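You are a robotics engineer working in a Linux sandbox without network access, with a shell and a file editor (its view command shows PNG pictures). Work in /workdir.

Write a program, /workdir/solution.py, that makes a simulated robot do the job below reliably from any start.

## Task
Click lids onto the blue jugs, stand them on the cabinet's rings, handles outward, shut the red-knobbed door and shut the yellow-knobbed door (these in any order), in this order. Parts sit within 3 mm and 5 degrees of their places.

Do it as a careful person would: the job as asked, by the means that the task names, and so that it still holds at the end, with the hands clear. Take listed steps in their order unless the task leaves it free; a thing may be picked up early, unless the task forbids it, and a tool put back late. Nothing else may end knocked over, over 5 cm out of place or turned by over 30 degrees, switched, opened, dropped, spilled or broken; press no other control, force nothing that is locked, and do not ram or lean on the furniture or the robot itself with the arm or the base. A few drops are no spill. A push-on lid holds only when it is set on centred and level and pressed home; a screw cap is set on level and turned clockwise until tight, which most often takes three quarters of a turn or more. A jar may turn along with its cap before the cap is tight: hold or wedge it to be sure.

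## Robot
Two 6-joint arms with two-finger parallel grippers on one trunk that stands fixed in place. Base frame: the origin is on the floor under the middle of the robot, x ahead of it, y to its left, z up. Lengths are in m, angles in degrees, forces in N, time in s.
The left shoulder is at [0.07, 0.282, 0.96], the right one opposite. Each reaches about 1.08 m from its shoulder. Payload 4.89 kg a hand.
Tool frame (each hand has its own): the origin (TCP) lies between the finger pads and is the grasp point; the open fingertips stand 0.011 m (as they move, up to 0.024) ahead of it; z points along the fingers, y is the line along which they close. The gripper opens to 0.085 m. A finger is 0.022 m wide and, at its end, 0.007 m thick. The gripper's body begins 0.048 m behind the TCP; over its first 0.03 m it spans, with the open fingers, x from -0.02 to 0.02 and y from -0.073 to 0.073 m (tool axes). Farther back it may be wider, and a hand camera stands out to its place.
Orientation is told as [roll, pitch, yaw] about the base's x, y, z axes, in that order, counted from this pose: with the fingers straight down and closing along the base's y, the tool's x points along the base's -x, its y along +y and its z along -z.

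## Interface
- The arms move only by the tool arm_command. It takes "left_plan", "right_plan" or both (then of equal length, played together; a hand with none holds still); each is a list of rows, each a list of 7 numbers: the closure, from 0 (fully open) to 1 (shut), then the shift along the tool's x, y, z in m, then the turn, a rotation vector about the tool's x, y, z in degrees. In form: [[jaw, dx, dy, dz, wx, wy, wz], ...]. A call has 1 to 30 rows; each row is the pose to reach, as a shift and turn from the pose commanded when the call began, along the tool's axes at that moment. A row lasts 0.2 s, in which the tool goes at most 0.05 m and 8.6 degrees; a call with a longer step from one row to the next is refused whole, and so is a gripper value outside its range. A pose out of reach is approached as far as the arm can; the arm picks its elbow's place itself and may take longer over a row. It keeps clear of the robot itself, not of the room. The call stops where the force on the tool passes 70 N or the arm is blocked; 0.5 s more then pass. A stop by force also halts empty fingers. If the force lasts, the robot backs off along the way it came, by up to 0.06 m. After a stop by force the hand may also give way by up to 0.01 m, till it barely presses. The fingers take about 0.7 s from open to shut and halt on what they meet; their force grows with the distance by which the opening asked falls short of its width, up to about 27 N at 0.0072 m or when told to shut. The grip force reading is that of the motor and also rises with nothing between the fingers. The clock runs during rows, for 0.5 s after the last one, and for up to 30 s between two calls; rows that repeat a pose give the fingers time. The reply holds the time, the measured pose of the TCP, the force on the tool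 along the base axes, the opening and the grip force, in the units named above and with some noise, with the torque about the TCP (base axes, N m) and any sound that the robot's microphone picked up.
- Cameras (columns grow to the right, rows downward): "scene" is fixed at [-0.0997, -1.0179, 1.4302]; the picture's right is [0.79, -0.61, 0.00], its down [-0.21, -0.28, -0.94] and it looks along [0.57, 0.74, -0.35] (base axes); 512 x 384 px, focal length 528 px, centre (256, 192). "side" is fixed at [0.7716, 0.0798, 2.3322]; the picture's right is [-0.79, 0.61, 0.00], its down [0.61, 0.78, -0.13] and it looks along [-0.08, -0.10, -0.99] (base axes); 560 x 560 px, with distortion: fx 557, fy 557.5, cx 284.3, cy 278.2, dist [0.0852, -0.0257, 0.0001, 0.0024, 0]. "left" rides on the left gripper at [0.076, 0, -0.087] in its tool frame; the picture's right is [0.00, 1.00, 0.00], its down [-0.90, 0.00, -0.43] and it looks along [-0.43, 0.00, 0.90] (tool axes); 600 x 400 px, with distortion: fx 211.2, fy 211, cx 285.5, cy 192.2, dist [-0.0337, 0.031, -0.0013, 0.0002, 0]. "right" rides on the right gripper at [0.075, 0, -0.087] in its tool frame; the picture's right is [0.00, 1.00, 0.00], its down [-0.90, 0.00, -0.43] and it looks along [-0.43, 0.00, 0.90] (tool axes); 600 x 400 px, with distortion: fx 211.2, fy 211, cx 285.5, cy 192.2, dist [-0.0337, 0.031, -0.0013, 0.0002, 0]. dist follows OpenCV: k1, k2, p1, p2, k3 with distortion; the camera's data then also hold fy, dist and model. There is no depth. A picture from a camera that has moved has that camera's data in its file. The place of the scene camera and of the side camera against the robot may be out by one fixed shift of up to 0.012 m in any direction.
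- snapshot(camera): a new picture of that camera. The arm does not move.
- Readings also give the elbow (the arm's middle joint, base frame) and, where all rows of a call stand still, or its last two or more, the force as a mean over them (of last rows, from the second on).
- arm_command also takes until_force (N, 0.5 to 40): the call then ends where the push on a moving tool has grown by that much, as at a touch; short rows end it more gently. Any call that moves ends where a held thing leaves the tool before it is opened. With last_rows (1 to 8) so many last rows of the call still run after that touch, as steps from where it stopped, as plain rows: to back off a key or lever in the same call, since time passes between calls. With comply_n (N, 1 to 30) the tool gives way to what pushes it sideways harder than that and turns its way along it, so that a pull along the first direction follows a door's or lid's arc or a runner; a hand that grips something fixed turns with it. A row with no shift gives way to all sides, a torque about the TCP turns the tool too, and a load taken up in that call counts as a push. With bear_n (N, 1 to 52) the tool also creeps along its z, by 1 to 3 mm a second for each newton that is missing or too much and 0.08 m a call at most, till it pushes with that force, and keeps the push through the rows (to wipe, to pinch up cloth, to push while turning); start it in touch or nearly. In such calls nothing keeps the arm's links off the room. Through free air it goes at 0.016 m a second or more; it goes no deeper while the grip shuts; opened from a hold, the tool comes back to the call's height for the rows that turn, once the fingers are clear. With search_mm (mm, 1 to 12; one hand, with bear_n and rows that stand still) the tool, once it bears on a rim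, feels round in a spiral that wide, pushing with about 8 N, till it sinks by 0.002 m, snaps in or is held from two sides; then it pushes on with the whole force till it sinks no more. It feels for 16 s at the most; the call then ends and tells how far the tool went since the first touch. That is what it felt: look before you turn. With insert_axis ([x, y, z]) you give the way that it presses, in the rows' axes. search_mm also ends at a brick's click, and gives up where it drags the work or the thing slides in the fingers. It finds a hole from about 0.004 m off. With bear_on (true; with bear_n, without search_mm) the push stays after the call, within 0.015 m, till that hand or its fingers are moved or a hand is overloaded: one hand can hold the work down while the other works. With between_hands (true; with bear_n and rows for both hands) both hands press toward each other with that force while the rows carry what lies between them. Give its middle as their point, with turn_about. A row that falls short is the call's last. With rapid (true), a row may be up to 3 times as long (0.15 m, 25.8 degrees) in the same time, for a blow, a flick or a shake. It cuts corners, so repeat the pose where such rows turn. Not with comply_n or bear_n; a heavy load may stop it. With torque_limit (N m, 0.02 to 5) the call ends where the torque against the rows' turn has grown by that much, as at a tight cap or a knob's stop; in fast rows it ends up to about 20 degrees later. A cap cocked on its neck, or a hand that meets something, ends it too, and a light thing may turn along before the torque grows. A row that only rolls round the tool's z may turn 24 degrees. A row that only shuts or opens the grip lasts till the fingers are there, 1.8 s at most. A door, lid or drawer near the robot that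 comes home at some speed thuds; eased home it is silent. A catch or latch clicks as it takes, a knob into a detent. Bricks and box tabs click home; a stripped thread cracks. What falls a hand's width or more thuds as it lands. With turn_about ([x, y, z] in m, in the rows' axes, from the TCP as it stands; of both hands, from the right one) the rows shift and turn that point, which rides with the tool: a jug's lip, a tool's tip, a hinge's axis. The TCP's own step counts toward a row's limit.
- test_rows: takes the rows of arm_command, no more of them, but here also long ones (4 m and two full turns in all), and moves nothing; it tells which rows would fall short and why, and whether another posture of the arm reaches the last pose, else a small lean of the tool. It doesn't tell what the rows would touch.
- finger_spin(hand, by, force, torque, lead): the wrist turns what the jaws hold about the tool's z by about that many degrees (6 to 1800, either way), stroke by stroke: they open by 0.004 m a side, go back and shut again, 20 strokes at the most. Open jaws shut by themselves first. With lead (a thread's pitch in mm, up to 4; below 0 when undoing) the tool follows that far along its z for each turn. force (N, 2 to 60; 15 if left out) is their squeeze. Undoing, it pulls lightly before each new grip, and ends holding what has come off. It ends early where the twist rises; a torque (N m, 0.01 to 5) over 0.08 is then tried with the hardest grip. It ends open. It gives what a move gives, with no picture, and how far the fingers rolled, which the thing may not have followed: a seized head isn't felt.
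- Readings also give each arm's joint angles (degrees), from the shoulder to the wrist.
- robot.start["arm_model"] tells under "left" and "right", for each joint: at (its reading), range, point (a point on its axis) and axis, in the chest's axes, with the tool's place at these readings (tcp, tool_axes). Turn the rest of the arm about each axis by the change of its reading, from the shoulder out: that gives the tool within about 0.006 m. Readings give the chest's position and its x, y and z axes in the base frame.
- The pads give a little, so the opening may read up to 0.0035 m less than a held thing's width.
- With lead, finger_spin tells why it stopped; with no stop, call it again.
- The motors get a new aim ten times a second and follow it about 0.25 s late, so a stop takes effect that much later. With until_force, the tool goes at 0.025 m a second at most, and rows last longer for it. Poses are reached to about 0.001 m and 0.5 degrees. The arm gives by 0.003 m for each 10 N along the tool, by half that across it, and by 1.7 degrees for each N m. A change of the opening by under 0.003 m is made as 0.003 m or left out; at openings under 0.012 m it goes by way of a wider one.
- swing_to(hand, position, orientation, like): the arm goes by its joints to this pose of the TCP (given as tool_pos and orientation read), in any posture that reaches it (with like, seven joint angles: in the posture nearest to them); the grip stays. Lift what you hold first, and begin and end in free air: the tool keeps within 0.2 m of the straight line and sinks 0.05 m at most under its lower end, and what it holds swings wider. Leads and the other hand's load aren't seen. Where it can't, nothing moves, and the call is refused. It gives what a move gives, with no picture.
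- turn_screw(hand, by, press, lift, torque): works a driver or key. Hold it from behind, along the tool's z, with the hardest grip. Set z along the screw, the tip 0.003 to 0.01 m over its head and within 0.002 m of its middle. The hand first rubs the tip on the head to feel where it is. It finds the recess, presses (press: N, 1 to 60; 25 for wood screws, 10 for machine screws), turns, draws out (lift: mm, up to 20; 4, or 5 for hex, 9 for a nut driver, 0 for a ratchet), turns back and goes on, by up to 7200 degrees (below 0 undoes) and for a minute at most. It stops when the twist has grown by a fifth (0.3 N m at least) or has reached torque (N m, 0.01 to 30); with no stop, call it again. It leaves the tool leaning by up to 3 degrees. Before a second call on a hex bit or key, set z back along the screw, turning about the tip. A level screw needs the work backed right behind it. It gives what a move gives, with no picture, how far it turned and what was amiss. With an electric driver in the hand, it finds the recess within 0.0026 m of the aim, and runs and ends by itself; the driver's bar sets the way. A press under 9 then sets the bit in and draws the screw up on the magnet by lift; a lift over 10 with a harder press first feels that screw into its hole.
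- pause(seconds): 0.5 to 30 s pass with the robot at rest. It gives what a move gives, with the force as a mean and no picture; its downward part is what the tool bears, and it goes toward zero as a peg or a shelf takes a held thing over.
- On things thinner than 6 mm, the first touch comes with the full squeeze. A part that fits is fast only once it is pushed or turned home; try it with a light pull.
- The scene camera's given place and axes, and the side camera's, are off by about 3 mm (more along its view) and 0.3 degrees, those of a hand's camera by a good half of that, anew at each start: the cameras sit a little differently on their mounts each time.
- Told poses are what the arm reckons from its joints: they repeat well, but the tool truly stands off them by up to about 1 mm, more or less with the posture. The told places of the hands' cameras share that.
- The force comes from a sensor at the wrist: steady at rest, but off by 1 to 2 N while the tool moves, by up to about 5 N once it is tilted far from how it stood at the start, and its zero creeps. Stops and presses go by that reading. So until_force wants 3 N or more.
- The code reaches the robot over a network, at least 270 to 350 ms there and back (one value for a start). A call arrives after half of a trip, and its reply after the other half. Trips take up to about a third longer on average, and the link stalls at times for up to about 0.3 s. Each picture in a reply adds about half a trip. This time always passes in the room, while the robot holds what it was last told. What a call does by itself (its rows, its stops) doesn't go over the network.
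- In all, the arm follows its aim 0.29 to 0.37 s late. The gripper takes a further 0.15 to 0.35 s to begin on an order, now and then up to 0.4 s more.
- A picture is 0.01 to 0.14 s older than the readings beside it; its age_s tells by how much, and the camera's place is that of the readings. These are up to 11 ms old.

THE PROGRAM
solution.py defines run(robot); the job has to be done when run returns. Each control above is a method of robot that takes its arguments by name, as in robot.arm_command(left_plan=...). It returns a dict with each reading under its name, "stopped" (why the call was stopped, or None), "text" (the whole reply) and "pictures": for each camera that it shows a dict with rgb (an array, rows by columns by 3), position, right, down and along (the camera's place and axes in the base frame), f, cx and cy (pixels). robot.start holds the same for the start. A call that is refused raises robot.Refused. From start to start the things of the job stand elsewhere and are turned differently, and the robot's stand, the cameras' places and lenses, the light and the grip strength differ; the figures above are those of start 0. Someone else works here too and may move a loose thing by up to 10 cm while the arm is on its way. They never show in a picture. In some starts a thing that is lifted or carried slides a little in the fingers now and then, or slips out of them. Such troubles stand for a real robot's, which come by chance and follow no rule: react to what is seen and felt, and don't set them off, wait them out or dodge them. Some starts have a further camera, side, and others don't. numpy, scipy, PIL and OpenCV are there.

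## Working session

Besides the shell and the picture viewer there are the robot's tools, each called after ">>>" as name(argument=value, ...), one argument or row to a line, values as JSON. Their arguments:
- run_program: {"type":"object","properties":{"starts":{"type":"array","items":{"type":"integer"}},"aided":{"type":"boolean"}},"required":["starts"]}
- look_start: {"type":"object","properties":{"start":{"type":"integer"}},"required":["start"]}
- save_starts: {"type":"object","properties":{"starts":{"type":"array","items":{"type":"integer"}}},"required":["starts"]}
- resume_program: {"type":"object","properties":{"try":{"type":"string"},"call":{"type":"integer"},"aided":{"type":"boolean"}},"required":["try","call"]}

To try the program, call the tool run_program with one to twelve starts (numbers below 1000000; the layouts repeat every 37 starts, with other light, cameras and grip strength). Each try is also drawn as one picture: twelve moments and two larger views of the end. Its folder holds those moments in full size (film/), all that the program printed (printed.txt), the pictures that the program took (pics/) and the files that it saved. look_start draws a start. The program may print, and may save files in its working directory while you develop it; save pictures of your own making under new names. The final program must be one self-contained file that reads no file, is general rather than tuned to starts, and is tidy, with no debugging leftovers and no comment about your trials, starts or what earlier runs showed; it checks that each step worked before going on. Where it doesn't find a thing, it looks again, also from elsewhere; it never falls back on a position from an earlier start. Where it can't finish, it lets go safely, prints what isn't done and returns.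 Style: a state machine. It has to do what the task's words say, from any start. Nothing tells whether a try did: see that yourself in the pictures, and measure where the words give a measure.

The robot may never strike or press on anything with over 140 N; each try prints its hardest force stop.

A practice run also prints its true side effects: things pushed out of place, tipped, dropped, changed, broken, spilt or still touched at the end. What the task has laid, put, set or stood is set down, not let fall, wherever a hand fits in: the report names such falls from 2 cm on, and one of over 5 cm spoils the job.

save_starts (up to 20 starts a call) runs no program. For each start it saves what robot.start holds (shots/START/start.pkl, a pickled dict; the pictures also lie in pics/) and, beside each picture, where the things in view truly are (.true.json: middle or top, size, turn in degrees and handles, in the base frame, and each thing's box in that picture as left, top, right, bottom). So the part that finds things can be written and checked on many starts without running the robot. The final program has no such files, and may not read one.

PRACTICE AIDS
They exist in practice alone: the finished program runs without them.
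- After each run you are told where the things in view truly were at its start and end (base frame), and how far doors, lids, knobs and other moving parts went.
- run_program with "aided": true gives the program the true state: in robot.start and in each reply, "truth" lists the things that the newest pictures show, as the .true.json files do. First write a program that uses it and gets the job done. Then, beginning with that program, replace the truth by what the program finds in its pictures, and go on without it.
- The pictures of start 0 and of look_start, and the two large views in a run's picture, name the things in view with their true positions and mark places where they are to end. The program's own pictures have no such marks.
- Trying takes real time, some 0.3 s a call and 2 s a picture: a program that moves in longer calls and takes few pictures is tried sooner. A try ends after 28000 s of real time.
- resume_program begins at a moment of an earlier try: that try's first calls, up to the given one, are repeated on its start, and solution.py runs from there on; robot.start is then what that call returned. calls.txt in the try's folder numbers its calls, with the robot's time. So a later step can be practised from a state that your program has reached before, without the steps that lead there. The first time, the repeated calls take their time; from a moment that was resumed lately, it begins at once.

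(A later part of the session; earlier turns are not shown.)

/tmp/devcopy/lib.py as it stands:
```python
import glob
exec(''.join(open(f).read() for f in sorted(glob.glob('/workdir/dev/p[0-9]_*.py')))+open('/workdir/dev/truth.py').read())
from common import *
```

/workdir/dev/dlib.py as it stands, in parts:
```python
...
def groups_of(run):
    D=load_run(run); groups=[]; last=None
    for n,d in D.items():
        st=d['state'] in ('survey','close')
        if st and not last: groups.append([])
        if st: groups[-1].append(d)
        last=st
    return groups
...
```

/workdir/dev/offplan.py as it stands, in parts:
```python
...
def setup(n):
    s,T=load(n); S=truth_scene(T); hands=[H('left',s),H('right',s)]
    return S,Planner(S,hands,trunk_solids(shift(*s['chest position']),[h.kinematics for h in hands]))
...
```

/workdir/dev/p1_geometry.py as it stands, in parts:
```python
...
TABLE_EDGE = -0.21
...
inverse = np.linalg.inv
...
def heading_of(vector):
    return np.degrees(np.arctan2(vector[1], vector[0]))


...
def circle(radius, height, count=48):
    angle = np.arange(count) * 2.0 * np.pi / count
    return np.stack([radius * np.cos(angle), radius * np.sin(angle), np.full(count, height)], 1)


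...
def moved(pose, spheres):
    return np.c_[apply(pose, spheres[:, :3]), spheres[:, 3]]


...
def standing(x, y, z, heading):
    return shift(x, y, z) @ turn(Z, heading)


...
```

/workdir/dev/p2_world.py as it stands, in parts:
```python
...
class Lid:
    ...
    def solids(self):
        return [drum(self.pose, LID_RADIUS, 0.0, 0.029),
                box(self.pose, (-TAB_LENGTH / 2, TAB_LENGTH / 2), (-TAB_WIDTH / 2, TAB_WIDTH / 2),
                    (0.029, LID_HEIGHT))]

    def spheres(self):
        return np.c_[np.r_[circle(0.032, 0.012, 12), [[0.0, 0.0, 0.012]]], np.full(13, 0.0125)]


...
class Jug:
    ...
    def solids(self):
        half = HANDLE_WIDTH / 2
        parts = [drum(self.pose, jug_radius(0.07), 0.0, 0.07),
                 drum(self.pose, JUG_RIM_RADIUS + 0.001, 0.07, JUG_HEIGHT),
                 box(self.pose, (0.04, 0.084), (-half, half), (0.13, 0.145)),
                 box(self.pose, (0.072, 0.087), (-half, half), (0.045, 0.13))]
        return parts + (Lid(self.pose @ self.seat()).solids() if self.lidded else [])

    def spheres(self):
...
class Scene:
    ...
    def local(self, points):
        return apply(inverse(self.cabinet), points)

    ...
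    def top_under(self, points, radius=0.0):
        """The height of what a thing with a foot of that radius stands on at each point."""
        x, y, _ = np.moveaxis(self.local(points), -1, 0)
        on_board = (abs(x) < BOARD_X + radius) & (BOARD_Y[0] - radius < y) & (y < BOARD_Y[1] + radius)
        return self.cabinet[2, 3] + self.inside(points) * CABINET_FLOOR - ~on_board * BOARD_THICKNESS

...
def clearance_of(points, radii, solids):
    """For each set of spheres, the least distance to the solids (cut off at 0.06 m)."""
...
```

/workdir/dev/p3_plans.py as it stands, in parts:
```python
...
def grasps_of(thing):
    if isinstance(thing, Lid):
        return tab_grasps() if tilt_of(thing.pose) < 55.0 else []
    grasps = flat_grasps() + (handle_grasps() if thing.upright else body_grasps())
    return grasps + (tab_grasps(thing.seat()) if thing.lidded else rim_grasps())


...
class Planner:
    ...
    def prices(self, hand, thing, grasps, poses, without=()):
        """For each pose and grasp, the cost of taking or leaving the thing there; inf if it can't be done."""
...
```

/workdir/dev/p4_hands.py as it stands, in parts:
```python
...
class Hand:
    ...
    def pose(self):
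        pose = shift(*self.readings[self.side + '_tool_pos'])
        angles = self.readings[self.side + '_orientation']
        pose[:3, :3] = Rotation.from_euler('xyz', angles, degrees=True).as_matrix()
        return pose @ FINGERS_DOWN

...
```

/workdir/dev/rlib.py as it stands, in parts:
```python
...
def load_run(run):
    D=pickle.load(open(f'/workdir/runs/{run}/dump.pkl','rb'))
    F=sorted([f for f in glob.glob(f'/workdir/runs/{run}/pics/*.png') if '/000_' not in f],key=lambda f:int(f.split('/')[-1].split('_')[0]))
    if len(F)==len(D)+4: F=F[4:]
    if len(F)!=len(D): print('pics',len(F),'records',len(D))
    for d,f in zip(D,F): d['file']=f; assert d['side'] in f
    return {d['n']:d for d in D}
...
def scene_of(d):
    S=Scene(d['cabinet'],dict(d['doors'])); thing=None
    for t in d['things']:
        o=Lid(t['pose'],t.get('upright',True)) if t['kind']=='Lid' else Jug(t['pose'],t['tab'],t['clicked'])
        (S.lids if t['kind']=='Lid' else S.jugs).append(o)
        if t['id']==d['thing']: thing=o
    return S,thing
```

```bash
cd /workdir/dev; cat rlib.py; cat dlib.py | head -60; ls /workdir; ls /workdir/runs 2>/dev/null | tail -30; cat p1_geometry.py | head -90
```

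```text
from vlib import *
import glob
class RH:
    def __init__(s,side): s.side=side
def load_run(run):
    D=pickle.load(open(f'/workdir/runs/{run}/dump.pkl','rb'))
    F=sorted([f for f in glob.glob(f'/workdir/runs/{run}/pics/*.png') if '/000_' not in f],key=lambda f:int(f.split('/')[-1].split('_')[0]))
    if len(F)==len(D)+4: F=F[4:]
    if len(F)!=len(D): print('pics',len(F),'records',len(D))
    for d,f in zip(D,F): d['file']=f; assert d['side'] in f
    return {d['n']:d for d in D}
def rgb_of(run,d):
    return cv2.imread(d['file'])[...,::-1].copy()
def view_of(run,d,mount=None):
    h=RH(d['side']); h.pose=d['tool']; h.width=d['width']; h.mount=d['mount'] if mount is None else mount
    p=dict(d['pic']); p['rgb']=rgb_of(run,d); v=View(p,h); v.rgb=p['rgb']; v.truth=d['truth']; v.d=d; v.n=d['n']; return v
def scene_of(d):
    S=Scene(d['cabinet'],dict(d['doors'])); thing=None
    for t in d['things']:
        o=Lid(t['pose'],t.get('upright',True)) if t['kind']=='Lid' else Jug(t['pose'],t['tab'],t['clicked'])
        (S.lids if t['kind']=='Lid' else S.jugs).append(o)
        if t['id']==d['thing']: thing=o
    return S,thing
from rlib import *
def truth_lid(t):
    c = np.array(t['centre'])
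    if t['tilt'] < 1: return Lid(standing(*c[:2], c[2] - 0.023, t['yaw'] + 90))
    up = unit(np.array(t['handles'][0]) - c); h=heading_of(up); P=turn(Z,h)@turn(Y,t['tilt'])
    return Lid(shift(*c)@P@shift(z=-0.023))
def episodes(run):
    """after each drop: (views, truth lids, scene)"""
    D=load_run(run); groups=[]; last=None
    for n,d in D.items():
        st=d['state'] in ('survey','close')
        if st and not last: groups.append([])
        if st: groups[-1].append(d)
        last=st
    for g in groups[1:]:
        T=[]
        for d in g:
            for t in d['truth']:
                if t['name']=='blue lid' and t['centre'][2]>0.6 and all(np.linalg.norm(np.subtract(t['centre'],u['centre']))>0.01 for u in T): T.append(t)
        yield g,T
RUNS=['031_start39']+sorted(r.split('/')[-1] for r in glob.glob('/workdir/runs/027*'))
RUNS8=sorted(r.split('/')[-1] for r in glob.glob('/workdir/runs/028*'))
def merged(g,name):
    T=[]
    for d in g[::-1]:
        for t in d['truth']:
            if t['name']==name and t['centre'][2]>0.6 and all(np.linalg.norm(np.subtract(t['centre'],u['centre']))>0.012 for u in T): T.append(t)
    return T
def truth_things(g):
    L=merged(g,'blue lid'); jugs=[]
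    for t in merged(g,'small blue jug'):
        c=np.array(t['centre']); h=np.array(t['handles'][0])
        l=next((l for l in L if abs(np.linalg.norm(l['centre']-c)-0.0795)<0.003 and abs(l['tilt']-t['tilt'])<2),None)
        if l is None: jugs.append(Jug(truth_jug(t))); continue
        L.remove(l); A=np.array([[0.0178,0,0.0735],[0.0805,0,0.093],[0,0,0.151]]); B=np.array([c,h,l['centre']])
        R=Rotation.align_vectors(B-B.mean(0),A-A.mean(0))[0].as_matrix(); P=np.eye(4); P[:3,:3]=R; P[:3,3]=B.mean(0)-R@A.mean(0)
        if t['tilt']<1: P=standing(*P[:3,3],heading_of(P[:3,0]))
        jugs.append(Jug(P,0.0,True))
    return jugs,[truth_lid(l) for l in L]
def groups_of(run):
    D=load_run(run); groups=[]; last=None
    for n,d in D.items():
        st=d['state'] in ('survey','close')
        if st and not last: groups.append([])
        if st: groups[-1].append(d)
        last=st
    return groups
def true_doors(g): return {c:[t['now'] for d in g for t in d['truth'] if t['name']==c+'-knobbed door'][-1] for c in DOOR_SIDE}
__pycache__
bak_0800
bak_1100
bak_1300
bak_1400
bak_1525
dev
pics
runs
shots
solution.py
start0
028_start62
028_start63
028_start64
028_start66
028_start67
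029_start312
029_start313
029_start314
029_start315
029_start316
029_start317
029_start318
029_start319
029_start320
029_start321
031_start39
032_start44
033_start47
034_start400
034_start401
034_start402
034_start403
034_start404
034_start405
034_start406
034_start407
034_start408
034_start409
034_start410
034_start411
"""Clicks lids onto the blue jugs, stands them on the cabinet's rings with the handles outward
and shuts both doors.

A state machine (Job) drives the work. Things are found by fitting their known shapes to the
pictures of the hand cameras; every move is planned against a model of the scene.
Poses are 4 x 4 matrices in the base frame; lengths are in m, angles in degrees.
"""
import contextlib
import functools
import itertools
from collections import Counter
from dataclasses import dataclass, field, replace

import cv2
import numpy as np
from scipy import ndimage, special
from scipy.spatial.distance import cdist
from scipy.spatial.transform import Rotation

# ---------------------------------------------------------------------------- shapes of the things

# Jug frame: origin in the middle of the foot, z up the axis, x toward the handle.
JUG_HEIGHT = 0.147
JUG_FOOT_RADIUS = 0.0355
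JUG_RIM_RADIUS = 0.0454
# The ways it lies: its middle's height, its axis' rise and its handle's turn from straight down.
LYING_WAYS = {'left': (0.0405, 3.8, 66.0), 'right': (0.0405, 3.8, -66.0),
              'on handle': (0.083, 10.0, 0.0), 'propped': (0.077, 45.0, 0.0)}
HANDLE_WIDTH = 0.023
HANDLE_THICKNESS = 0.009
# Along the handle: the distance from the axis, the height, the thickness and the width.
HANDLE = np.array([[0.0460, 0.1386, 0.0092, 0.0239], [0.0720, 0.1353, 0.0100, 0.0226],
                   [0.0788, 0.1280, 0.0094, 0.0224], [0.0810, 0.1200, 0.0090, 0.0222],
                   [0.0815, 0.1000, 0.0086, 0.0205], [0.0813, 0.0818, 0.0082, 0.0189],
                   [0.0784, 0.0603, 0.0068, 0.0162], [0.0764, 0.0463, 0.0061, 0.0134]])

# Lid frame: origin in the middle of the plug's end, z up, x along the tab.
LID_RADIUS = 0.0446
LID_PLUG_RADIUS = 0.0425
LID_FLANGE = 0.025
LID_HEIGHT = 0.046
LID_SEAT = 0.128
TAB_LENGTH = 0.032
TAB_WIDTH = 0.012

# Cabinet frame: origin on the board midway between the hinges, x to the right, y into the cabinet.
CABINET_HALF_WIDTH = 0.1835
CABINET_DEPTH = 0.157
CABINET_HEIGHT = 0.255
CABINET_WALL = 0.0115
CABINET_FLOOR = 0.0095
RING_RADIUS = 0.041
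RING_LINE = 0.004
RING_SPOTS = np.array([[-0.1125, 0.095], [0.0, 0.095], [0.1125, 0.095]])
JUG_COUNT = len(RING_SPOTS)
DOOR_WIDTH = 0.183
DOOR_THICKNESS = 0.013
DOOR_OPEN, DOOR_STOP = 112.0, 120.0
DOOR_SIDE = {'red': -1, 'yellow': 1}
KNOB = (0.1676, 0.0276, 0.150)
KNOB_RADIUS = 0.012
BOARD_X, BOARD_Y, BOARD_THICKNESS = 0.43, (-0.186, 0.174), 0.012
TABLE_EDGE = -0.21

X, Y, Z = np.eye(3)

# ---------------------------------------------------------------------------------------- poses


def shift(x=0.0, y=0.0, z=0.0):
    pose = np.eye(4)
    pose[:3, 3] = x, y, z
    return pose


def turn(axis, degrees):
    pose = np.eye(4)
    pose[:3, :3] = cv2.Rodrigues(np.multiply(axis, np.radians(degrees)))[0]
    return pose


def nudge(values):
    """The pose given by a shift (m) and a rotation vector (rad)."""
    pose = shift(*values[:3])
    pose[:3, :3] = cv2.Rodrigues(np.array(values[3:], float))[0]
    return pose


inverse = np.linalg.inv
FINGERS_DOWN = np.diag([-1.0, 1.0, -1.0, 1.0])
```

```bash
cd /workdir/dev; cat > q51.py <<'E'
from dlib import *
from offplan import setup,simulate,desc
for run,n in (('034_start401',401),('034_start404',404)):
    D=load_run(run); G=groups_of(run)
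    for g in G:
        d=g[-1]; k=d['n']
        nxt=D.get(k+1)
        if nxt is None: continue
        S,_=scene_of(nxt)
        print(run,k,'doors',S.doors,'lids',[(S.local(l.pose[:3,3]).round(3),round(heading_of((inverse(S.cabinet)@l.pose)[:3,0]))) for l in S.lids],'jugs',[(S.local(j.pose[:3,3]).round(2),j.clicked) for j in S.jugs])
E
python3 q51.py; cat /workdir/runs/034_start401/printed.txt | cut -c1-160 | head -30; sed -n 90,175p p1_geometry.py
```

```text
carry: the lid has slipped out of the fingers
approach: a lid is not where it was
carry: the lid has slipped out of the fingers
choose: no move is left that would help
choose: no move is left that would help
choose: no move is left that would help
Not done: 1 of 3 jugs without a lid.
Not done: 3 of 3 jugs not on a ring.
Not done: the red-knobbed door is not shut.
Not done: the yellow-knobbed door is not shut.
FINGERS_DOWN = np.diag([-1.0, 1.0, -1.0, 1.0])


def hand_pose(point, heading=0.0, lean=0.0, roll=0.0):
    """The tool at a point, its fingers leaning from straight down toward a heading."""
    return shift(*point) @ turn(Z, heading) @ turn(Y, -lean) @ FINGERS_DOWN @ turn(Z, roll)


def apply(pose, points):
    return np.asarray(points, float) @ np.swapaxes(pose[..., :3, :3], -1, -2) + (
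        pose[..., None, :3, 3] if pose.ndim > 2 else pose[:3, 3])


def unit(vectors):
    return vectors / np.maximum(np.linalg.norm(vectors, axis=-1, keepdims=True), 1e-12)


def wrap(degrees):
    return (degrees + 180.0) % 360.0 - 180.0


def heading_of(vector):
    return np.degrees(np.arctan2(vector[1], vector[0]))


def tilt_of(pose):
    return np.degrees(np.arccos(np.clip(pose[2, 2], -1.0, 1.0)))


def gap(a, b):
    """The distance and the angle between two poses."""
    cosine = (np.sum(a[..., :3, :3] * b[..., :3, :3], axis=(-1, -2)) - 1.0) / 2.0
    return (np.linalg.norm(a[..., :3, 3] - b[..., :3, 3], axis=-1),
            np.degrees(np.arccos(np.clip(cosine, -1.0, 1.0))))


def along(a, b, parts):
    """The poses at these parts of the straight way from a to b."""
    parts = np.asarray(parts)[:, None]
    swing = Rotation.from_matrix(a[:3, :3].T @ b[:3, :3]).as_rotvec()
    poses = np.tile(np.eye(4), (len(parts), 1, 1))
    poses[:, :3, :3] = a[:3, :3] @ Rotation.from_rotvec(parts * swing).as_matrix()
    poses[:, :3, 3] = a[:3, 3] + parts * (b[:3, 3] - a[:3, 3])
    return poses


def between(a, b, step, step_angle):
    """Evenly spaced poses on the straight way from a to b, without a and with b."""
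    distance, angle = gap(a, b)
    count = int(max(1, np.ceil(distance / step), np.ceil(angle / step_angle)))
    return along(a, b, np.arange(1, count + 1) / count)


def circle(radius, height, count=48):
    angle = np.arange(count) * 2.0 * np.pi / count
    return np.stack([radius * np.cos(angle), radius * np.sin(angle), np.full(count, height)], 1)


def beads(a, b, radius, count):
    """A row of spheres (x, y, z, radius) from a to b."""
    return np.c_[np.linspace(a, b, count), np.full(count, radius)]


def moved(pose, spheres):
    return np.c_[apply(pose, spheres[:, :3]), spheres[:, 3]]


def jug_radius(height):
    return np.interp(height, [0.0, 0.12, JUG_HEIGHT], [JUG_FOOT_RADIUS, 0.043, JUG_RIM_RADIUS])


def standing(x, y, z, heading):
    return shift(x, y, z) @ turn(Z, heading)


def tipped(tilt):
    """A lid on a top at the origin, with its edge toward x raised until it leans by that much."""
    pose = turn(Y, -tilt)
    corners = (-LID_PLUG_RADIUS, 0.0, 0.0), (-LID_RADIUS, 0.0, LID_FLANGE), (-TAB_WIDTH, 0.0, LID_HEIGHT)
    return shift(z=-apply(pose, corners)[:, 2].min()) @ pose


def lying(x, y, z, heading, way):
    """A jug on its side on a top at height z, its middle over x, y and its mouth toward the heading."""
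    height, rise, roll = LYING_WAYS[way]
    return standing(x, y, z + height, heading) @ turn(Y, 90.0 - rise) @ standing(0.0, 0.0, -JUG_HEIGHT / 2, roll)
```

```bash
cd /workdir/dev; cat devlog.py; cat /workdir/runs/034_start401/log.txt | cut -c1-200 | tail -60
```

```text
# ---- DEV LOGGING
import pickle, time, sys, traceback, copy
np.set_printoptions(precision=1, suppress=True, linewidth=200)
LOG = open('log.txt', 'w'); REC = []; CALLS = [0]; JOB = [None]; T0 = time.time()
def log(*a): print(*a, file=LOG, flush=True)
def short(t): return 'touch' if t and 'as much as was asked' in t else t
class Proxy:
    def __init__(s, robot): s.r = robot; s.start = robot.start; s.Refused = robot.Refused; s.truth = None; s.time = 0
    def arm_command(s, **k):
        rep = s.r.arm_command(**k); CALLS[0] += 1; s.time = rep['time']
        side = 'left' if 'left_plan' in k else 'right'
        h = [l for l in rep['text'].splitlines() if l.startswith('heard')]
        if rep['stopped'] or h: log('      #%d %s stop=%r F=%s w=%.4f %s' % (CALLS[0], side[0], short(rep["stopped"]), np.array(rep[side + '_ft_force']), rep[side + '_gripper_width'], h), np.array(rep[side + '_tool_pos']) * 1000 if short(rep['stopped']) not in (None, 'touch') else '')
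        return rep
    def snapshot(s, **k):
        rep = s.r.snapshot(**k); CALLS[0] += 1; s.truth = rep.get('truth'); s.pic = dict(rep['pictures'][k['camera']]); s.pic.pop('rgb'); return rep
def plain(t): return dict(kind=type(t).__name__, pose=t.pose.copy(), tab=getattr(t, 'tab', None), clicked=getattr(t, 'clicked', None), upright=t.upright, id=id(t))
_look = Hand.look
def look(hand):
    v = _look(hand); v.n = CALLS[0]; v.truth = hand.robot.truth; S = JOB[0].scene
    REC.append(dict(n=v.n, pic=hand.robot.pic, side=hand.side, tool=hand.pose, width=hand.width, mount=hand.mount.copy(), truth=v.truth, state=JOB[0].now,
                    cabinet=S.cabinet, doors=dict(S.doors), things=[plain(t) for t in S.jugs + S.lids], load=id(hand.load), thing=id(JOB[0].move.thing) if JOB[0].move else None,
                    kind=JOB[0].move.grasp.kind if JOB[0].move else None))
    pickle.dump(REC, open('dump.pkl', 'wb'))
    return v
Hand.look = look
def err(thing, T, pose=None):
    if not T: return ''
    pose = thing.pose if pose is None else pose
    isjug = isinstance(thing, Jug); c = apply(pose, [0.0178, 0, 0.0735] if isjug else [0, 0, 0.023])
    C = [t for t in T if t['name'] == ('small blue jug' if isjug else 'blue lid')]
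    if not C: return 'not in truth'
    t = min(C, key=lambda t: np.linalg.norm(t['centre'] - c))
    return 'err %s %s dyaw %.0f tilt %s/%.0f' % (((c - t['centre']) * 1000), ((apply(pose, [0.0805, 0, 0.093]) - t['handles'][0]) * 1000) if isjug else '',
        wrap(2 * (heading_of(pose[:3, 1]) - t['yaw'])) / 2, t['tilt'], tilt_of(pose))
_locate = Job.locate
def locate(s, thing, views):
    before = thing.pose; scr = s.scene.screens((thing,)); f = fit_again(views, thing, scr); g = fit_resting(views[-1:], replace(thing, pose=f.pose), scr, NARROW)
    log('    locate #%d %s n%d sup %.2f/%.2f cnt %d moved %s %.1fdeg' % (views[-1].n, type(thing).__name__, len(views), f.support, g.support, g.count, (f.pose - before)[:3, 3] * 1000, gap(f.pose, before)[1]), err(thing, views[-1].truth, f.pose))
    _locate(s, thing, views)
Job.locate = locate
_fit_held = fit_held
def fit_held(view, thing, screens):
    f = _fit_held(view, thing, screens)
    log('    held #%d %s sup %.2f cnt %d w %.4f Fz %.1f moved %s %.1fdeg' % (view.n, type(thing).__name__, f.support, f.count, view.hand.width, view.hand.force[2], (f.pose - thing.pose)[:3, 3] * 1000, gap(f.pose, thing.pose)[1]), err(thing, view.truth, f.pose))
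    return f
_ring = cabinet_as_seen
def cabinet_as_seen(views, scene):
    c = scene.cabinet; r = _ring(views, scene); log('    cabinet seen off', (inverse(c) @ r)[:3, 3] * 1000); return r
_foot = foot_offset
def foot_offset(view, ring):
    r = _foot(view, ring); T = [t for t in view.truth or [] if t['name'] == 'blue lid']
    log('    foot #%d' % view.n, None if r is None else r * 1000, 'true', min([apply(inverse(ring), t['centre'])[:2] * 1000 for t in T], key=np.linalg.norm) if T else ''); return r
_on = Job.on_ring
def on_ring(s, jug):
    o = inverse(s.scene.nearest_ring(jug)) @ jug.pose; r = _on(s, jug); log('    off ring', o[:3, 3] * 1000, '%.1fdeg' % heading_of(o[:3, 0]), r); return r
Job.on_ring = on_ring
_door = door_angle
def door_angle(views, scene, colour):
    r = _door(views, scene, colour); log('    door', colour, r, [t['now'] for t in (views[-1].truth or []) if colour in t['name'] and 'now' in t] if views else ''); return r
_lower = Job.lower
def lower(s, pose):
    _lower(s, pose); log('    lowered to %.1f' % ((s.move.hand.load.pose - pose)[2, 3] * 1000))
Job.lower = lower
_feel = Hand.feel
def feel(h, goal, force, step=0.005):
    r = _feel(h, goal, force, step)
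    if r > 0.002: log('    feel left %.1f' % (r * 1000))
    return r
Hand.feel = feel
_stock = take_stock
def take_stock(views, scene, jugs, lids):
    t0 = time.time(); R = _stock(views, scene, jugs, lids); remembered = jugs + lids; log('  (stock took %.0fs)' % (time.time() - t0)); T = [t for v in views for t in (v.truth or [])]
    log('  stock from %d views; doors %s cabinet %s %.1f' % (len(views), scene.doors, scene.cabinet[:3, 3] * 1000, heading_of(scene.cabinet[:3, 0])), [(t['pivot'], t['now']) for t in {t['name']: t for t in T if 'door' in t['name']}.values()])
    for t in scene.jugs + scene.lids: log('    ', type(t).__name__, scene.local(t.pose[:3, 3]) * 1000, 'kept' * (t in remembered), getattr(t, 'tab', ''), getattr(t, 'clicked', ''), 'merit %.2f' % R[t], 'tumbled' * (not t.upright), err(t, T))
    return R
def desc(S, m):
    t = m.target; l = S.local(t[:3, 3]); tool = m.thing.pose @ m.grasp.tool; f = S.local(m.thing.pose[:3, 3])
    return '%s %s %s %.0f>%.0f (%.2f,%.2f)>(%.2f,%.2f) %s c%.1f' % (m.hand.side, type(m.thing).__name__, m.grasp.kind, 180 - tilt_of(tool), 180 - tilt_of(t @ m.grasp.tool), f[0], f[1], l[0], l[1], 'lie' * int(tilt_of(t) > 30), m.cost)
def wrap_state(name):
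    f = getattr(Job, name)
    def g(s):
        s.now = name; log('%s #%d t=%.0f real=%.0f' % (name.upper() if name == 'approach' else ' ' + name, CALLS[0], s.hands[0].robot.time, time.time() - T0), desc(s.scene, s.move) if name == 'approach' else '')
        if time.time() - T0 > CAP and name != 'finish': log('TIME CAP'); return s.finish
        try: return f(s)
        except Trouble as e: log('TROUBLE', name, e); raise
    g.__name__ = name; setattr(Job, name, g)
for _n in 'find_cabinet survey choose approach take carry set_down seat_lid press_lid shelve centre inspect make_way open_door shut_door recover finish'.split(): wrap_state(_n)
CAP = 2600; Job.MOST_TROUBLES = 8
def run(robot):
    JOB[0] = Job(Proxy(robot))
    try: JOB[0].run()
    except Exception: log('CRASH', traceback.format_exc()); raise
    log('END', dict(JOB[0].tries), 'real=%.0f' % (time.time() - T0))
    feel left 7.0
    lowered to -0.0
    locate #284 Jug n1 sup 0.83/0.83 cnt 81 moved [1.3 0.9 0. ] 0.5deg err [-0.2 -0.2 -1.3] [-0.3  0.  -0.8] dyaw 0 tilt 0/0
 choose #284 t=809 real=1496 
TROUBLE choose no move is left that would help
 recover #284 t=809 real=1504 
 survey #285 t=817 real=1507 
    door red 110.10960714571368 [112.0]
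    door yellow 110.700527144189 [112.0]
  (stock took 86s)
  stock from 8 views; doors {'red': 110.10960714571368, 'yellow': 110.700527144189} cabinet [744.5  87.2 721.2] -45.1 [([0.614, 0.216, 0.722], 112.0), ([0.874, -0.043, 0.722], 112.0), ([1.483, -0.41, 
     Jug [-370.5  -61.5    0. ] kept -121.051935420355 True merit 0.92  err [-0.5 -0.1 -1.3] [ 0.4 -0.2 -0.8] dyaw 0 tilt 0/0
     Jug [ 370.6 -125.5    0. ] kept -84.22824658612191 True merit 0.89  err [-1.   0.5 -1.3] [-0.6  1.2 -0.8] dyaw -1 tilt 0/0
     Jug [-489.6   81.6  -12. ] kept None False merit 0.79  err [-0.1 -0.2 -1.3] [-0.2 -0.  -0.8] dyaw 0 tilt 0/0
     Lid [142.3 -67.3   0. ]    merit 0.96  err [ 0.3 -1.1 -0.8]  dyaw 4 tilt 0/0
    cabinet seen off [ 0.2 -0.1 -0. ]
 choose #304 t=855 real=1619 
APPROACH #304 t=855 real=1644 left Jug tab 0>0 (-0.37,-0.06)>(-0.37,-0.06)  c1.4
    locate #308 Jug n1 sup 0.88/0.88 cnt 203 moved [1.7 0.9 0. ] 0.4deg err [ 1.2  0.7 -1.3] [ 2.   0.2 -0.8] dyaw -0 tilt 0/0
    locate #310 Jug n2 sup 0.85/0.84 cnt 192 moved [-0.1 -0.1  0. ] 0.1deg err [ 1.1  0.5 -1.3] [ 1.8 -0.  -0.8] dyaw -0 tilt 0/0
 take #311 t=905 real=1670 
    locate #313 Jug n1 sup 0.87/0.87 cnt 224 moved [0.2 0.1 0. ] 0.4deg err [ 1.3  0.5 -1.3] [ 1.9 -0.5 -0.8] dyaw -1 tilt 0/0
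    held #316 Jug sup 0.87 cnt 218 w 0.0119 Fz -0.9 moved [ 0.3 -0.2  0.5] 0.6deg err [ 1.3  0.1 -0.8] [ 1.9 -1.1 -0.5] dyaw -1 tilt 0/0
 carry #316 t=913 real=1677 
    held #318 Jug sup 0.88 cnt 218 w 0.0119 Fz -0.8 moved [-0.3 -0.2 -0.2] 0.2deg err [ 1.3  0.7 -1.1] [ 2.1 -0.4 -1. ] dyaw -1 tilt 0/0
 set_down #318 t=916 real=1681 
      #320 l stop='touch' F=[-0.1 -0.5  0.3] w=0.0119 [] 
    feel left 7.3
    lowered to 0.3
    locate #323 Jug n1 sup 0.90/0.90 cnt 192 moved [-0.1 -0.1  0. ] 0.3deg err [ 1.7  0.4 -1.3] [ 2.2 -0.1 -0.8] dyaw -1 tilt 0/0
 choose #323 t=926 real=1688 
APPROACH #323 t=926 real=1706 right Jug tab 15>15 (0.37,-0.13)>(0.37,-0.06)  c1.6
    locate #327 Jug n1 sup 0.86/0.86 cnt 176 moved [-0.6  0.1  0. ] 0.4deg err [-1.5  0.6 -1.3] [-0.7  1.5 -0.8] dyaw -1 tilt 0/0
    locate #329 Jug n2 sup 0.82/0.80 cnt 205 moved [-0.1 -0.2  0. ] 0.3deg err [-1.6  0.5 -1.3] [-0.4  1.4 -0.8] dyaw -1 tilt 0/0
 take #330 t=954 real=1719 
    locate #332 Jug n1 sup 0.76/0.76 cnt 238 moved [-0.4  0.1  0. ] 0.4deg err [-1.9  0.6 -1.3] [-0.3  1.7 -0.8] dyaw -2 tilt 0/0
    held #335 Jug sup 0.79 cnt 236 w 0.0119 Fz -1.9 moved [-0.6  0.6 -0.6] 0.7deg err [-1.5  1.2 -1.8] [ 0.3  1.3 -1.5] dyaw -1 tilt 0/0
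 carry #335 t=962 real=1725 
    held #337 Jug sup 0.78 cnt 236 w 0.0119 Fz -0.7 moved [-0.5 -0.  -0.1] 0.2deg err [-1.8  0.7 -2. ] [ 0.   1.3 -1.3] dyaw -1 tilt 0/0
 set_down #337 t=965 real=1728 
      #341 r stop='touch' F=[ 0.3  0.9 -0.2] w=0.0119 [] 
    feel left 6.2
    lowered to -0.8
    locate #344 Jug n1 sup 0.78/0.78 cnt 207 moved [-0.2 -0.2  0. ] 0.4deg err [-1.4  1.  -1.3] [-0.1  1.7 -0.8] dyaw -1 tilt 0/0
 choose #344 t=978 real=1737 
TROUBLE choose no move is left that would help
 recover #344 t=978 real=1739 
 survey #346 t=988 real=1743 
    door red 110.27059606403166 [112.0]
    door yellow 110.55132215421456 [112.0]
  (stock took 57s)
  stock from 8 views; doors {'red': 110.27059606403166, 'yellow': 110.55132215421456} cabinet [744.5  87.2 721.2] -45.1 [([0.614, 0.216, 0.722], 112.0), ([0.874, -0.043, 0.722], 112.0), ([1.483, -0.41
     Jug [-370.2  -62.4    0. ] kept -121.051935420355 True merit 0.93  err [-0.  -0.8 -1.3] [ 0.1 -0.2 -0.8] dyaw 0 tilt 0/0
     Jug [371.1 -59.8   0. ] kept -84.22824658612191 True merit 0.90  err [-0.5  0.5 -1.3] [ 0.   1.  -0.8] dyaw -1 tilt 0/0
     Jug [-489.5   81.5  -12. ] kept None False merit 0.78  err [-0.1 -0.4 -1.3] [-0.2 -0.2 -0.8] dyaw 0 tilt 0/0
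     Lid [142.4 -67.3   0. ] kept   merit 1.05  err [ 0.4 -1.1 -0.8]  dyaw 4 tilt 0/0
    cabinet seen off [ 0.2 -0.  -0.1]
 choose #367 t=1029 real=1825 
 finish #367 t=1029 real=1828 
END {'move': 14, 'trouble': 6, 'refuge': 0, 'stuck': 8} real=1846
```

```bash
cd /workdir/dev; cat > q52.py <<'E'
from offplan import *
import pickle
def cases(n,K=10):
    S,P=setup(n); rng=np.random.default_rng(n)
    for i,t in enumerate(S.lids+S.jugs):
        p0=t.pose.copy()
        for k in range(K):
            a=rng.uniform(0,2*np.pi); r=rng.uniform(0.04,0.10)
            p=p0[:3,3]+[r*np.cos(a),r*np.sin(a),0]
            tops=S.top_under(p+circle(0.03,0,8))
            if np.ptp(tops)>0 or S.local(p)[1]<TABLE_EDGE+0.03: continue
            t.pose=standing(p[0],p[1],tops[0],heading_of(p0[:3,0])+rng.uniform(-40,40))
            sp=moved(t.pose,t.spheres())
            if clearance_of(sp[None,:,:3],sp[:,3],[s for s in S.solids((t,)) if not s.support][:-0 or None])[0]>0.003:
                yield S,P,i,t
            t.pose=p0
        t.pose=p0
if __name__=='__main__':
    bad=[];tot=0
    for n in range(int(sys.argv[1]),37,2):
        for S,P,i,t in cases(n):
            tot+=1
            stuck=[j for j,o in enumerate(S.lids+S.jugs) if not any(np.isfinite(P.prices(h,o,grasps_of(o),o.pose)).any() for h in P.hands)]
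            if stuck:
                bad.append((n,i,t.pose.copy())); print(n,i,type(t).__name__,S.local(t.pose[:3,3]).round(3),round(heading_of((inverse(S.cabinet)@t.pose)[:3,0])),'stuck',stuck,flush=True)
    print(len(bad),'of',tot); pickle.dump(bad,open('/tmp/bad%s.pkl'%sys.argv[1],'wb'))
E
export OMP_NUM_THREADS=1; time (python3 q52.py 0 > /tmp/a0.txt & python3 q52.py 1 > /tmp/a1.txt; wait); cat /tmp/a0.txt /tmp/a1.txt
```

```text
0 2 Lid [ 0.168 -0.114  0.   ] 127 stuck [2]
0 5 Jug [ 0.52   0.034 -0.012] -82 stuck [5]
6 0 Lid [-0.085 -0.033  0.   ] 21 stuck [0]
6 0 Lid [-0.151 -0.05   0.   ] 81 stuck [0]
6 2 Lid [ 0.137 -0.059  0.   ] 136 stuck [2]
8 0 Lid [-0.117 -0.047  0.   ] 39 stuck [0]
8 0 Lid [-0.162 -0.081  0.   ] 36 stuck [0]
8 0 Lid [-0.134 -0.054  0.   ] 43 stuck [0]
8 2 Lid [ 0.15  -0.051  0.   ] -9 stuck [2]
10 2 Lid [ 0.183 -0.131  0.   ] 142 stuck [2]
12 2 Lid [ 0.169 -0.131  0.   ] 132 stuck [2]
16 0 Lid [-0.236  0.062  0.   ] -94 stuck [0]
16 0 Lid [-0.237  0.218 -0.012] -49 stuck [0]
16 0 Lid [-0.358  0.105  0.   ] -78 stuck [0]
16 0 Lid [-0.238  0.062  0.   ] -91 stuck [0]
16 0 Lid [-0.32   0.057  0.   ] -69 stuck [0]
16 2 Lid [ 0.149 -0.067  0.   ] 106 stuck [2]
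16 3 Jug [-0.369  0.074  0.   ] 7 stuck [0]
20 0 Lid [-0.168 -0.102  0.   ] 57 stuck [0]
20 0 Lid [-0.129 -0.033  0.   ] 69 stuck [0]
20 5 Jug [0.36  0.055 0.   ] -168 stuck [5]
20 5 Jug [0.371 0.03  0.   ] 163 stuck [5]
20 5 Jug [0.38 0.04 0.  ] 177 stuck [5]
22 2 Lid [ 0.179 -0.135  0.   ] 141 stuck [2]
22 5 Jug [0.394 0.119 0.   ] -175 stuck [5]
26 0 Lid [-0.108 -0.046  0.   ] 36 stuck [0]
26 2 Lid [ 0.175 -0.132  0.   ] 107 stuck [2]
28 0 Lid [-0.174 -0.105  0.   ] 62 stuck [0]
28 0 Lid [-0.133 -0.055  0.   ] 38 stuck [0]
30 0 Lid [-0.14 -0.04  0.  ] 28 stuck [0]
30 2 Lid [ 0.128 -0.036  0.   ] 119 stuck [2]
36 2 Lid [ 0.126 -0.045  0.   ] 174 stuck [2]
32 of 462
1 0 Lid [-0.151 -0.065  0.   ] 80 stuck [0]
1 5 Jug [ 0.492  0.021 -0.012] 86 stuck [5]
1 5 Jug [0.389 0.059 0.   ] 65 stuck [5]
3 5 Jug [ 0.377 -0.008  0.   ] 154 stuck [5]
3 5 Jug [0.391 0.03  0.   ] 149 stuck [5]
5 0 Lid [-0.167 -0.087  0.   ] -133 stuck [0]
11 2 Lid [ 0.124 -0.03   0.   ] 116 stuck [2]
11 2 Lid [ 0.178 -0.122  0.   ] 125 stuck [2]
13 2 Lid [ 0.168 -0.139  0.   ] 126 stuck [2]
13 5 Jug [0.399 0.015 0.   ] 172 stuck [5]
13 5 Jug [ 0.464 -0.014 -0.012] 135 stuck [5]
13 5 Jug [0.394 0.045 0.   ] 164 stuck [5]
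15 0 Lid [-0.167 -0.106  0.   ] 66 stuck [0]
15 0 Lid [-0.136 -0.032  0.   ] 48 stuck [0]
15 5 Jug [ 0.474  0.062 -0.012] -78 stuck [5]
15 5 Jug [ 0.512  0.028 -0.012] -42 stuck [5]
15 5 Jug [ 0.482  0.02  -0.012] -57 stuck [5]
17 0 Lid [-0.287  0.016  0.   ] 160 stuck [0]
17 0 Lid [-0.235  0.041  0.   ] 163 stuck [0]
17 0 Lid [-0.266  0.032  0.   ] 157 stuck [0]
17 0 Lid [-0.278  0.138  0.   ] -172 stuck [0]
17 1 Lid [ 0.037 -0.069  0.   ] 74 stuck [0]
17 1 Lid [-0.076 -0.099  0.   ] 104 stuck [0]
17 2 Lid [ 0.159 -0.101  0.   ] 170 stuck [0]
17 2 Lid [ 0.098 -0.115  0.   ] -174 stuck [0]
17 2 Lid [ 0.096 -0.084  0.   ] -133 stuck [0]
17 3 Jug [-0.343  0.122  0.   ] 110 stuck [0]
17 3 Jug [-0.38   0.121  0.   ] 138 stuck [0]
17 4 Jug [-0.378 -0.139  0.   ] 34 stuck [0]
17 4 Jug [-0.464 -0.174 -0.012] 37 stuck [0]
17 4 Jug [-0.471 -0.083 -0.012] 62 stuck [0]
17 4 Jug [-0.512 -0.103 -0.012] 57 stuck [0]
17 5 Jug [ 0.385 -0.091  0.   ] 139 stuck [0]
17 5 Jug [ 0.461 -0.128 -0.012] 175 stuck [0]
17 5 Jug [ 0.469 -0.149 -0.012] 175 stuck [0]
17 5 Jug [ 0.467 -0.093 -0.012] 106 stuck [0]
19 2 Lid [ 0.129 -0.035  0.   ] 175 stuck [2]
19 2 Lid [ 0.177 -0.125  0.   ] 131 stuck [2]
21 2 Lid [ 0.164 -0.104  0.   ] 101 stuck [2]
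21 2 Lid [ 0.149 -0.071  0.   ] 130 stuck [2]
23 0 Lid [-0.186 -0.135  0.   ] 63 stuck [0]
23 0 Lid [-0.135 -0.036  0.   ] 63 stuck [0]
23 2 Lid [ 0.18  -0.128  0.   ] 135 stuck [2]
25 2 Lid [ 0.17 -0.11  0.  ] 133 stuck [2]
27 2 Lid [ 0.12  -0.038  0.   ] 161 stuck [2]
29 0 Lid [-0.174 -0.13   0.   ] -126 stuck [0]
31 5 Jug [0.387 0.042 0.   ] 159 stuck [5]
33 0 Lid [-0.153 -0.067  0.   ] 40 stuck [0]
33 2 Lid [ 0.14  -0.068  0.   ] 133 stuck [2]
35 0 Lid [-0.105 -0.04   0.   ] -2 stuck [0]
35 0 Lid [-0.175 -0.133  0.   ] 53 stuck [0]
35 1 Lid [-0.27  -0.031  0.   ] 53 stuck [1]
35 1 Lid [-0.287  0.097  0.   ] 55 stuck [1]
53 of 460
real	2m9.462s
user	4m8.361s
sys	0m0.302s
```

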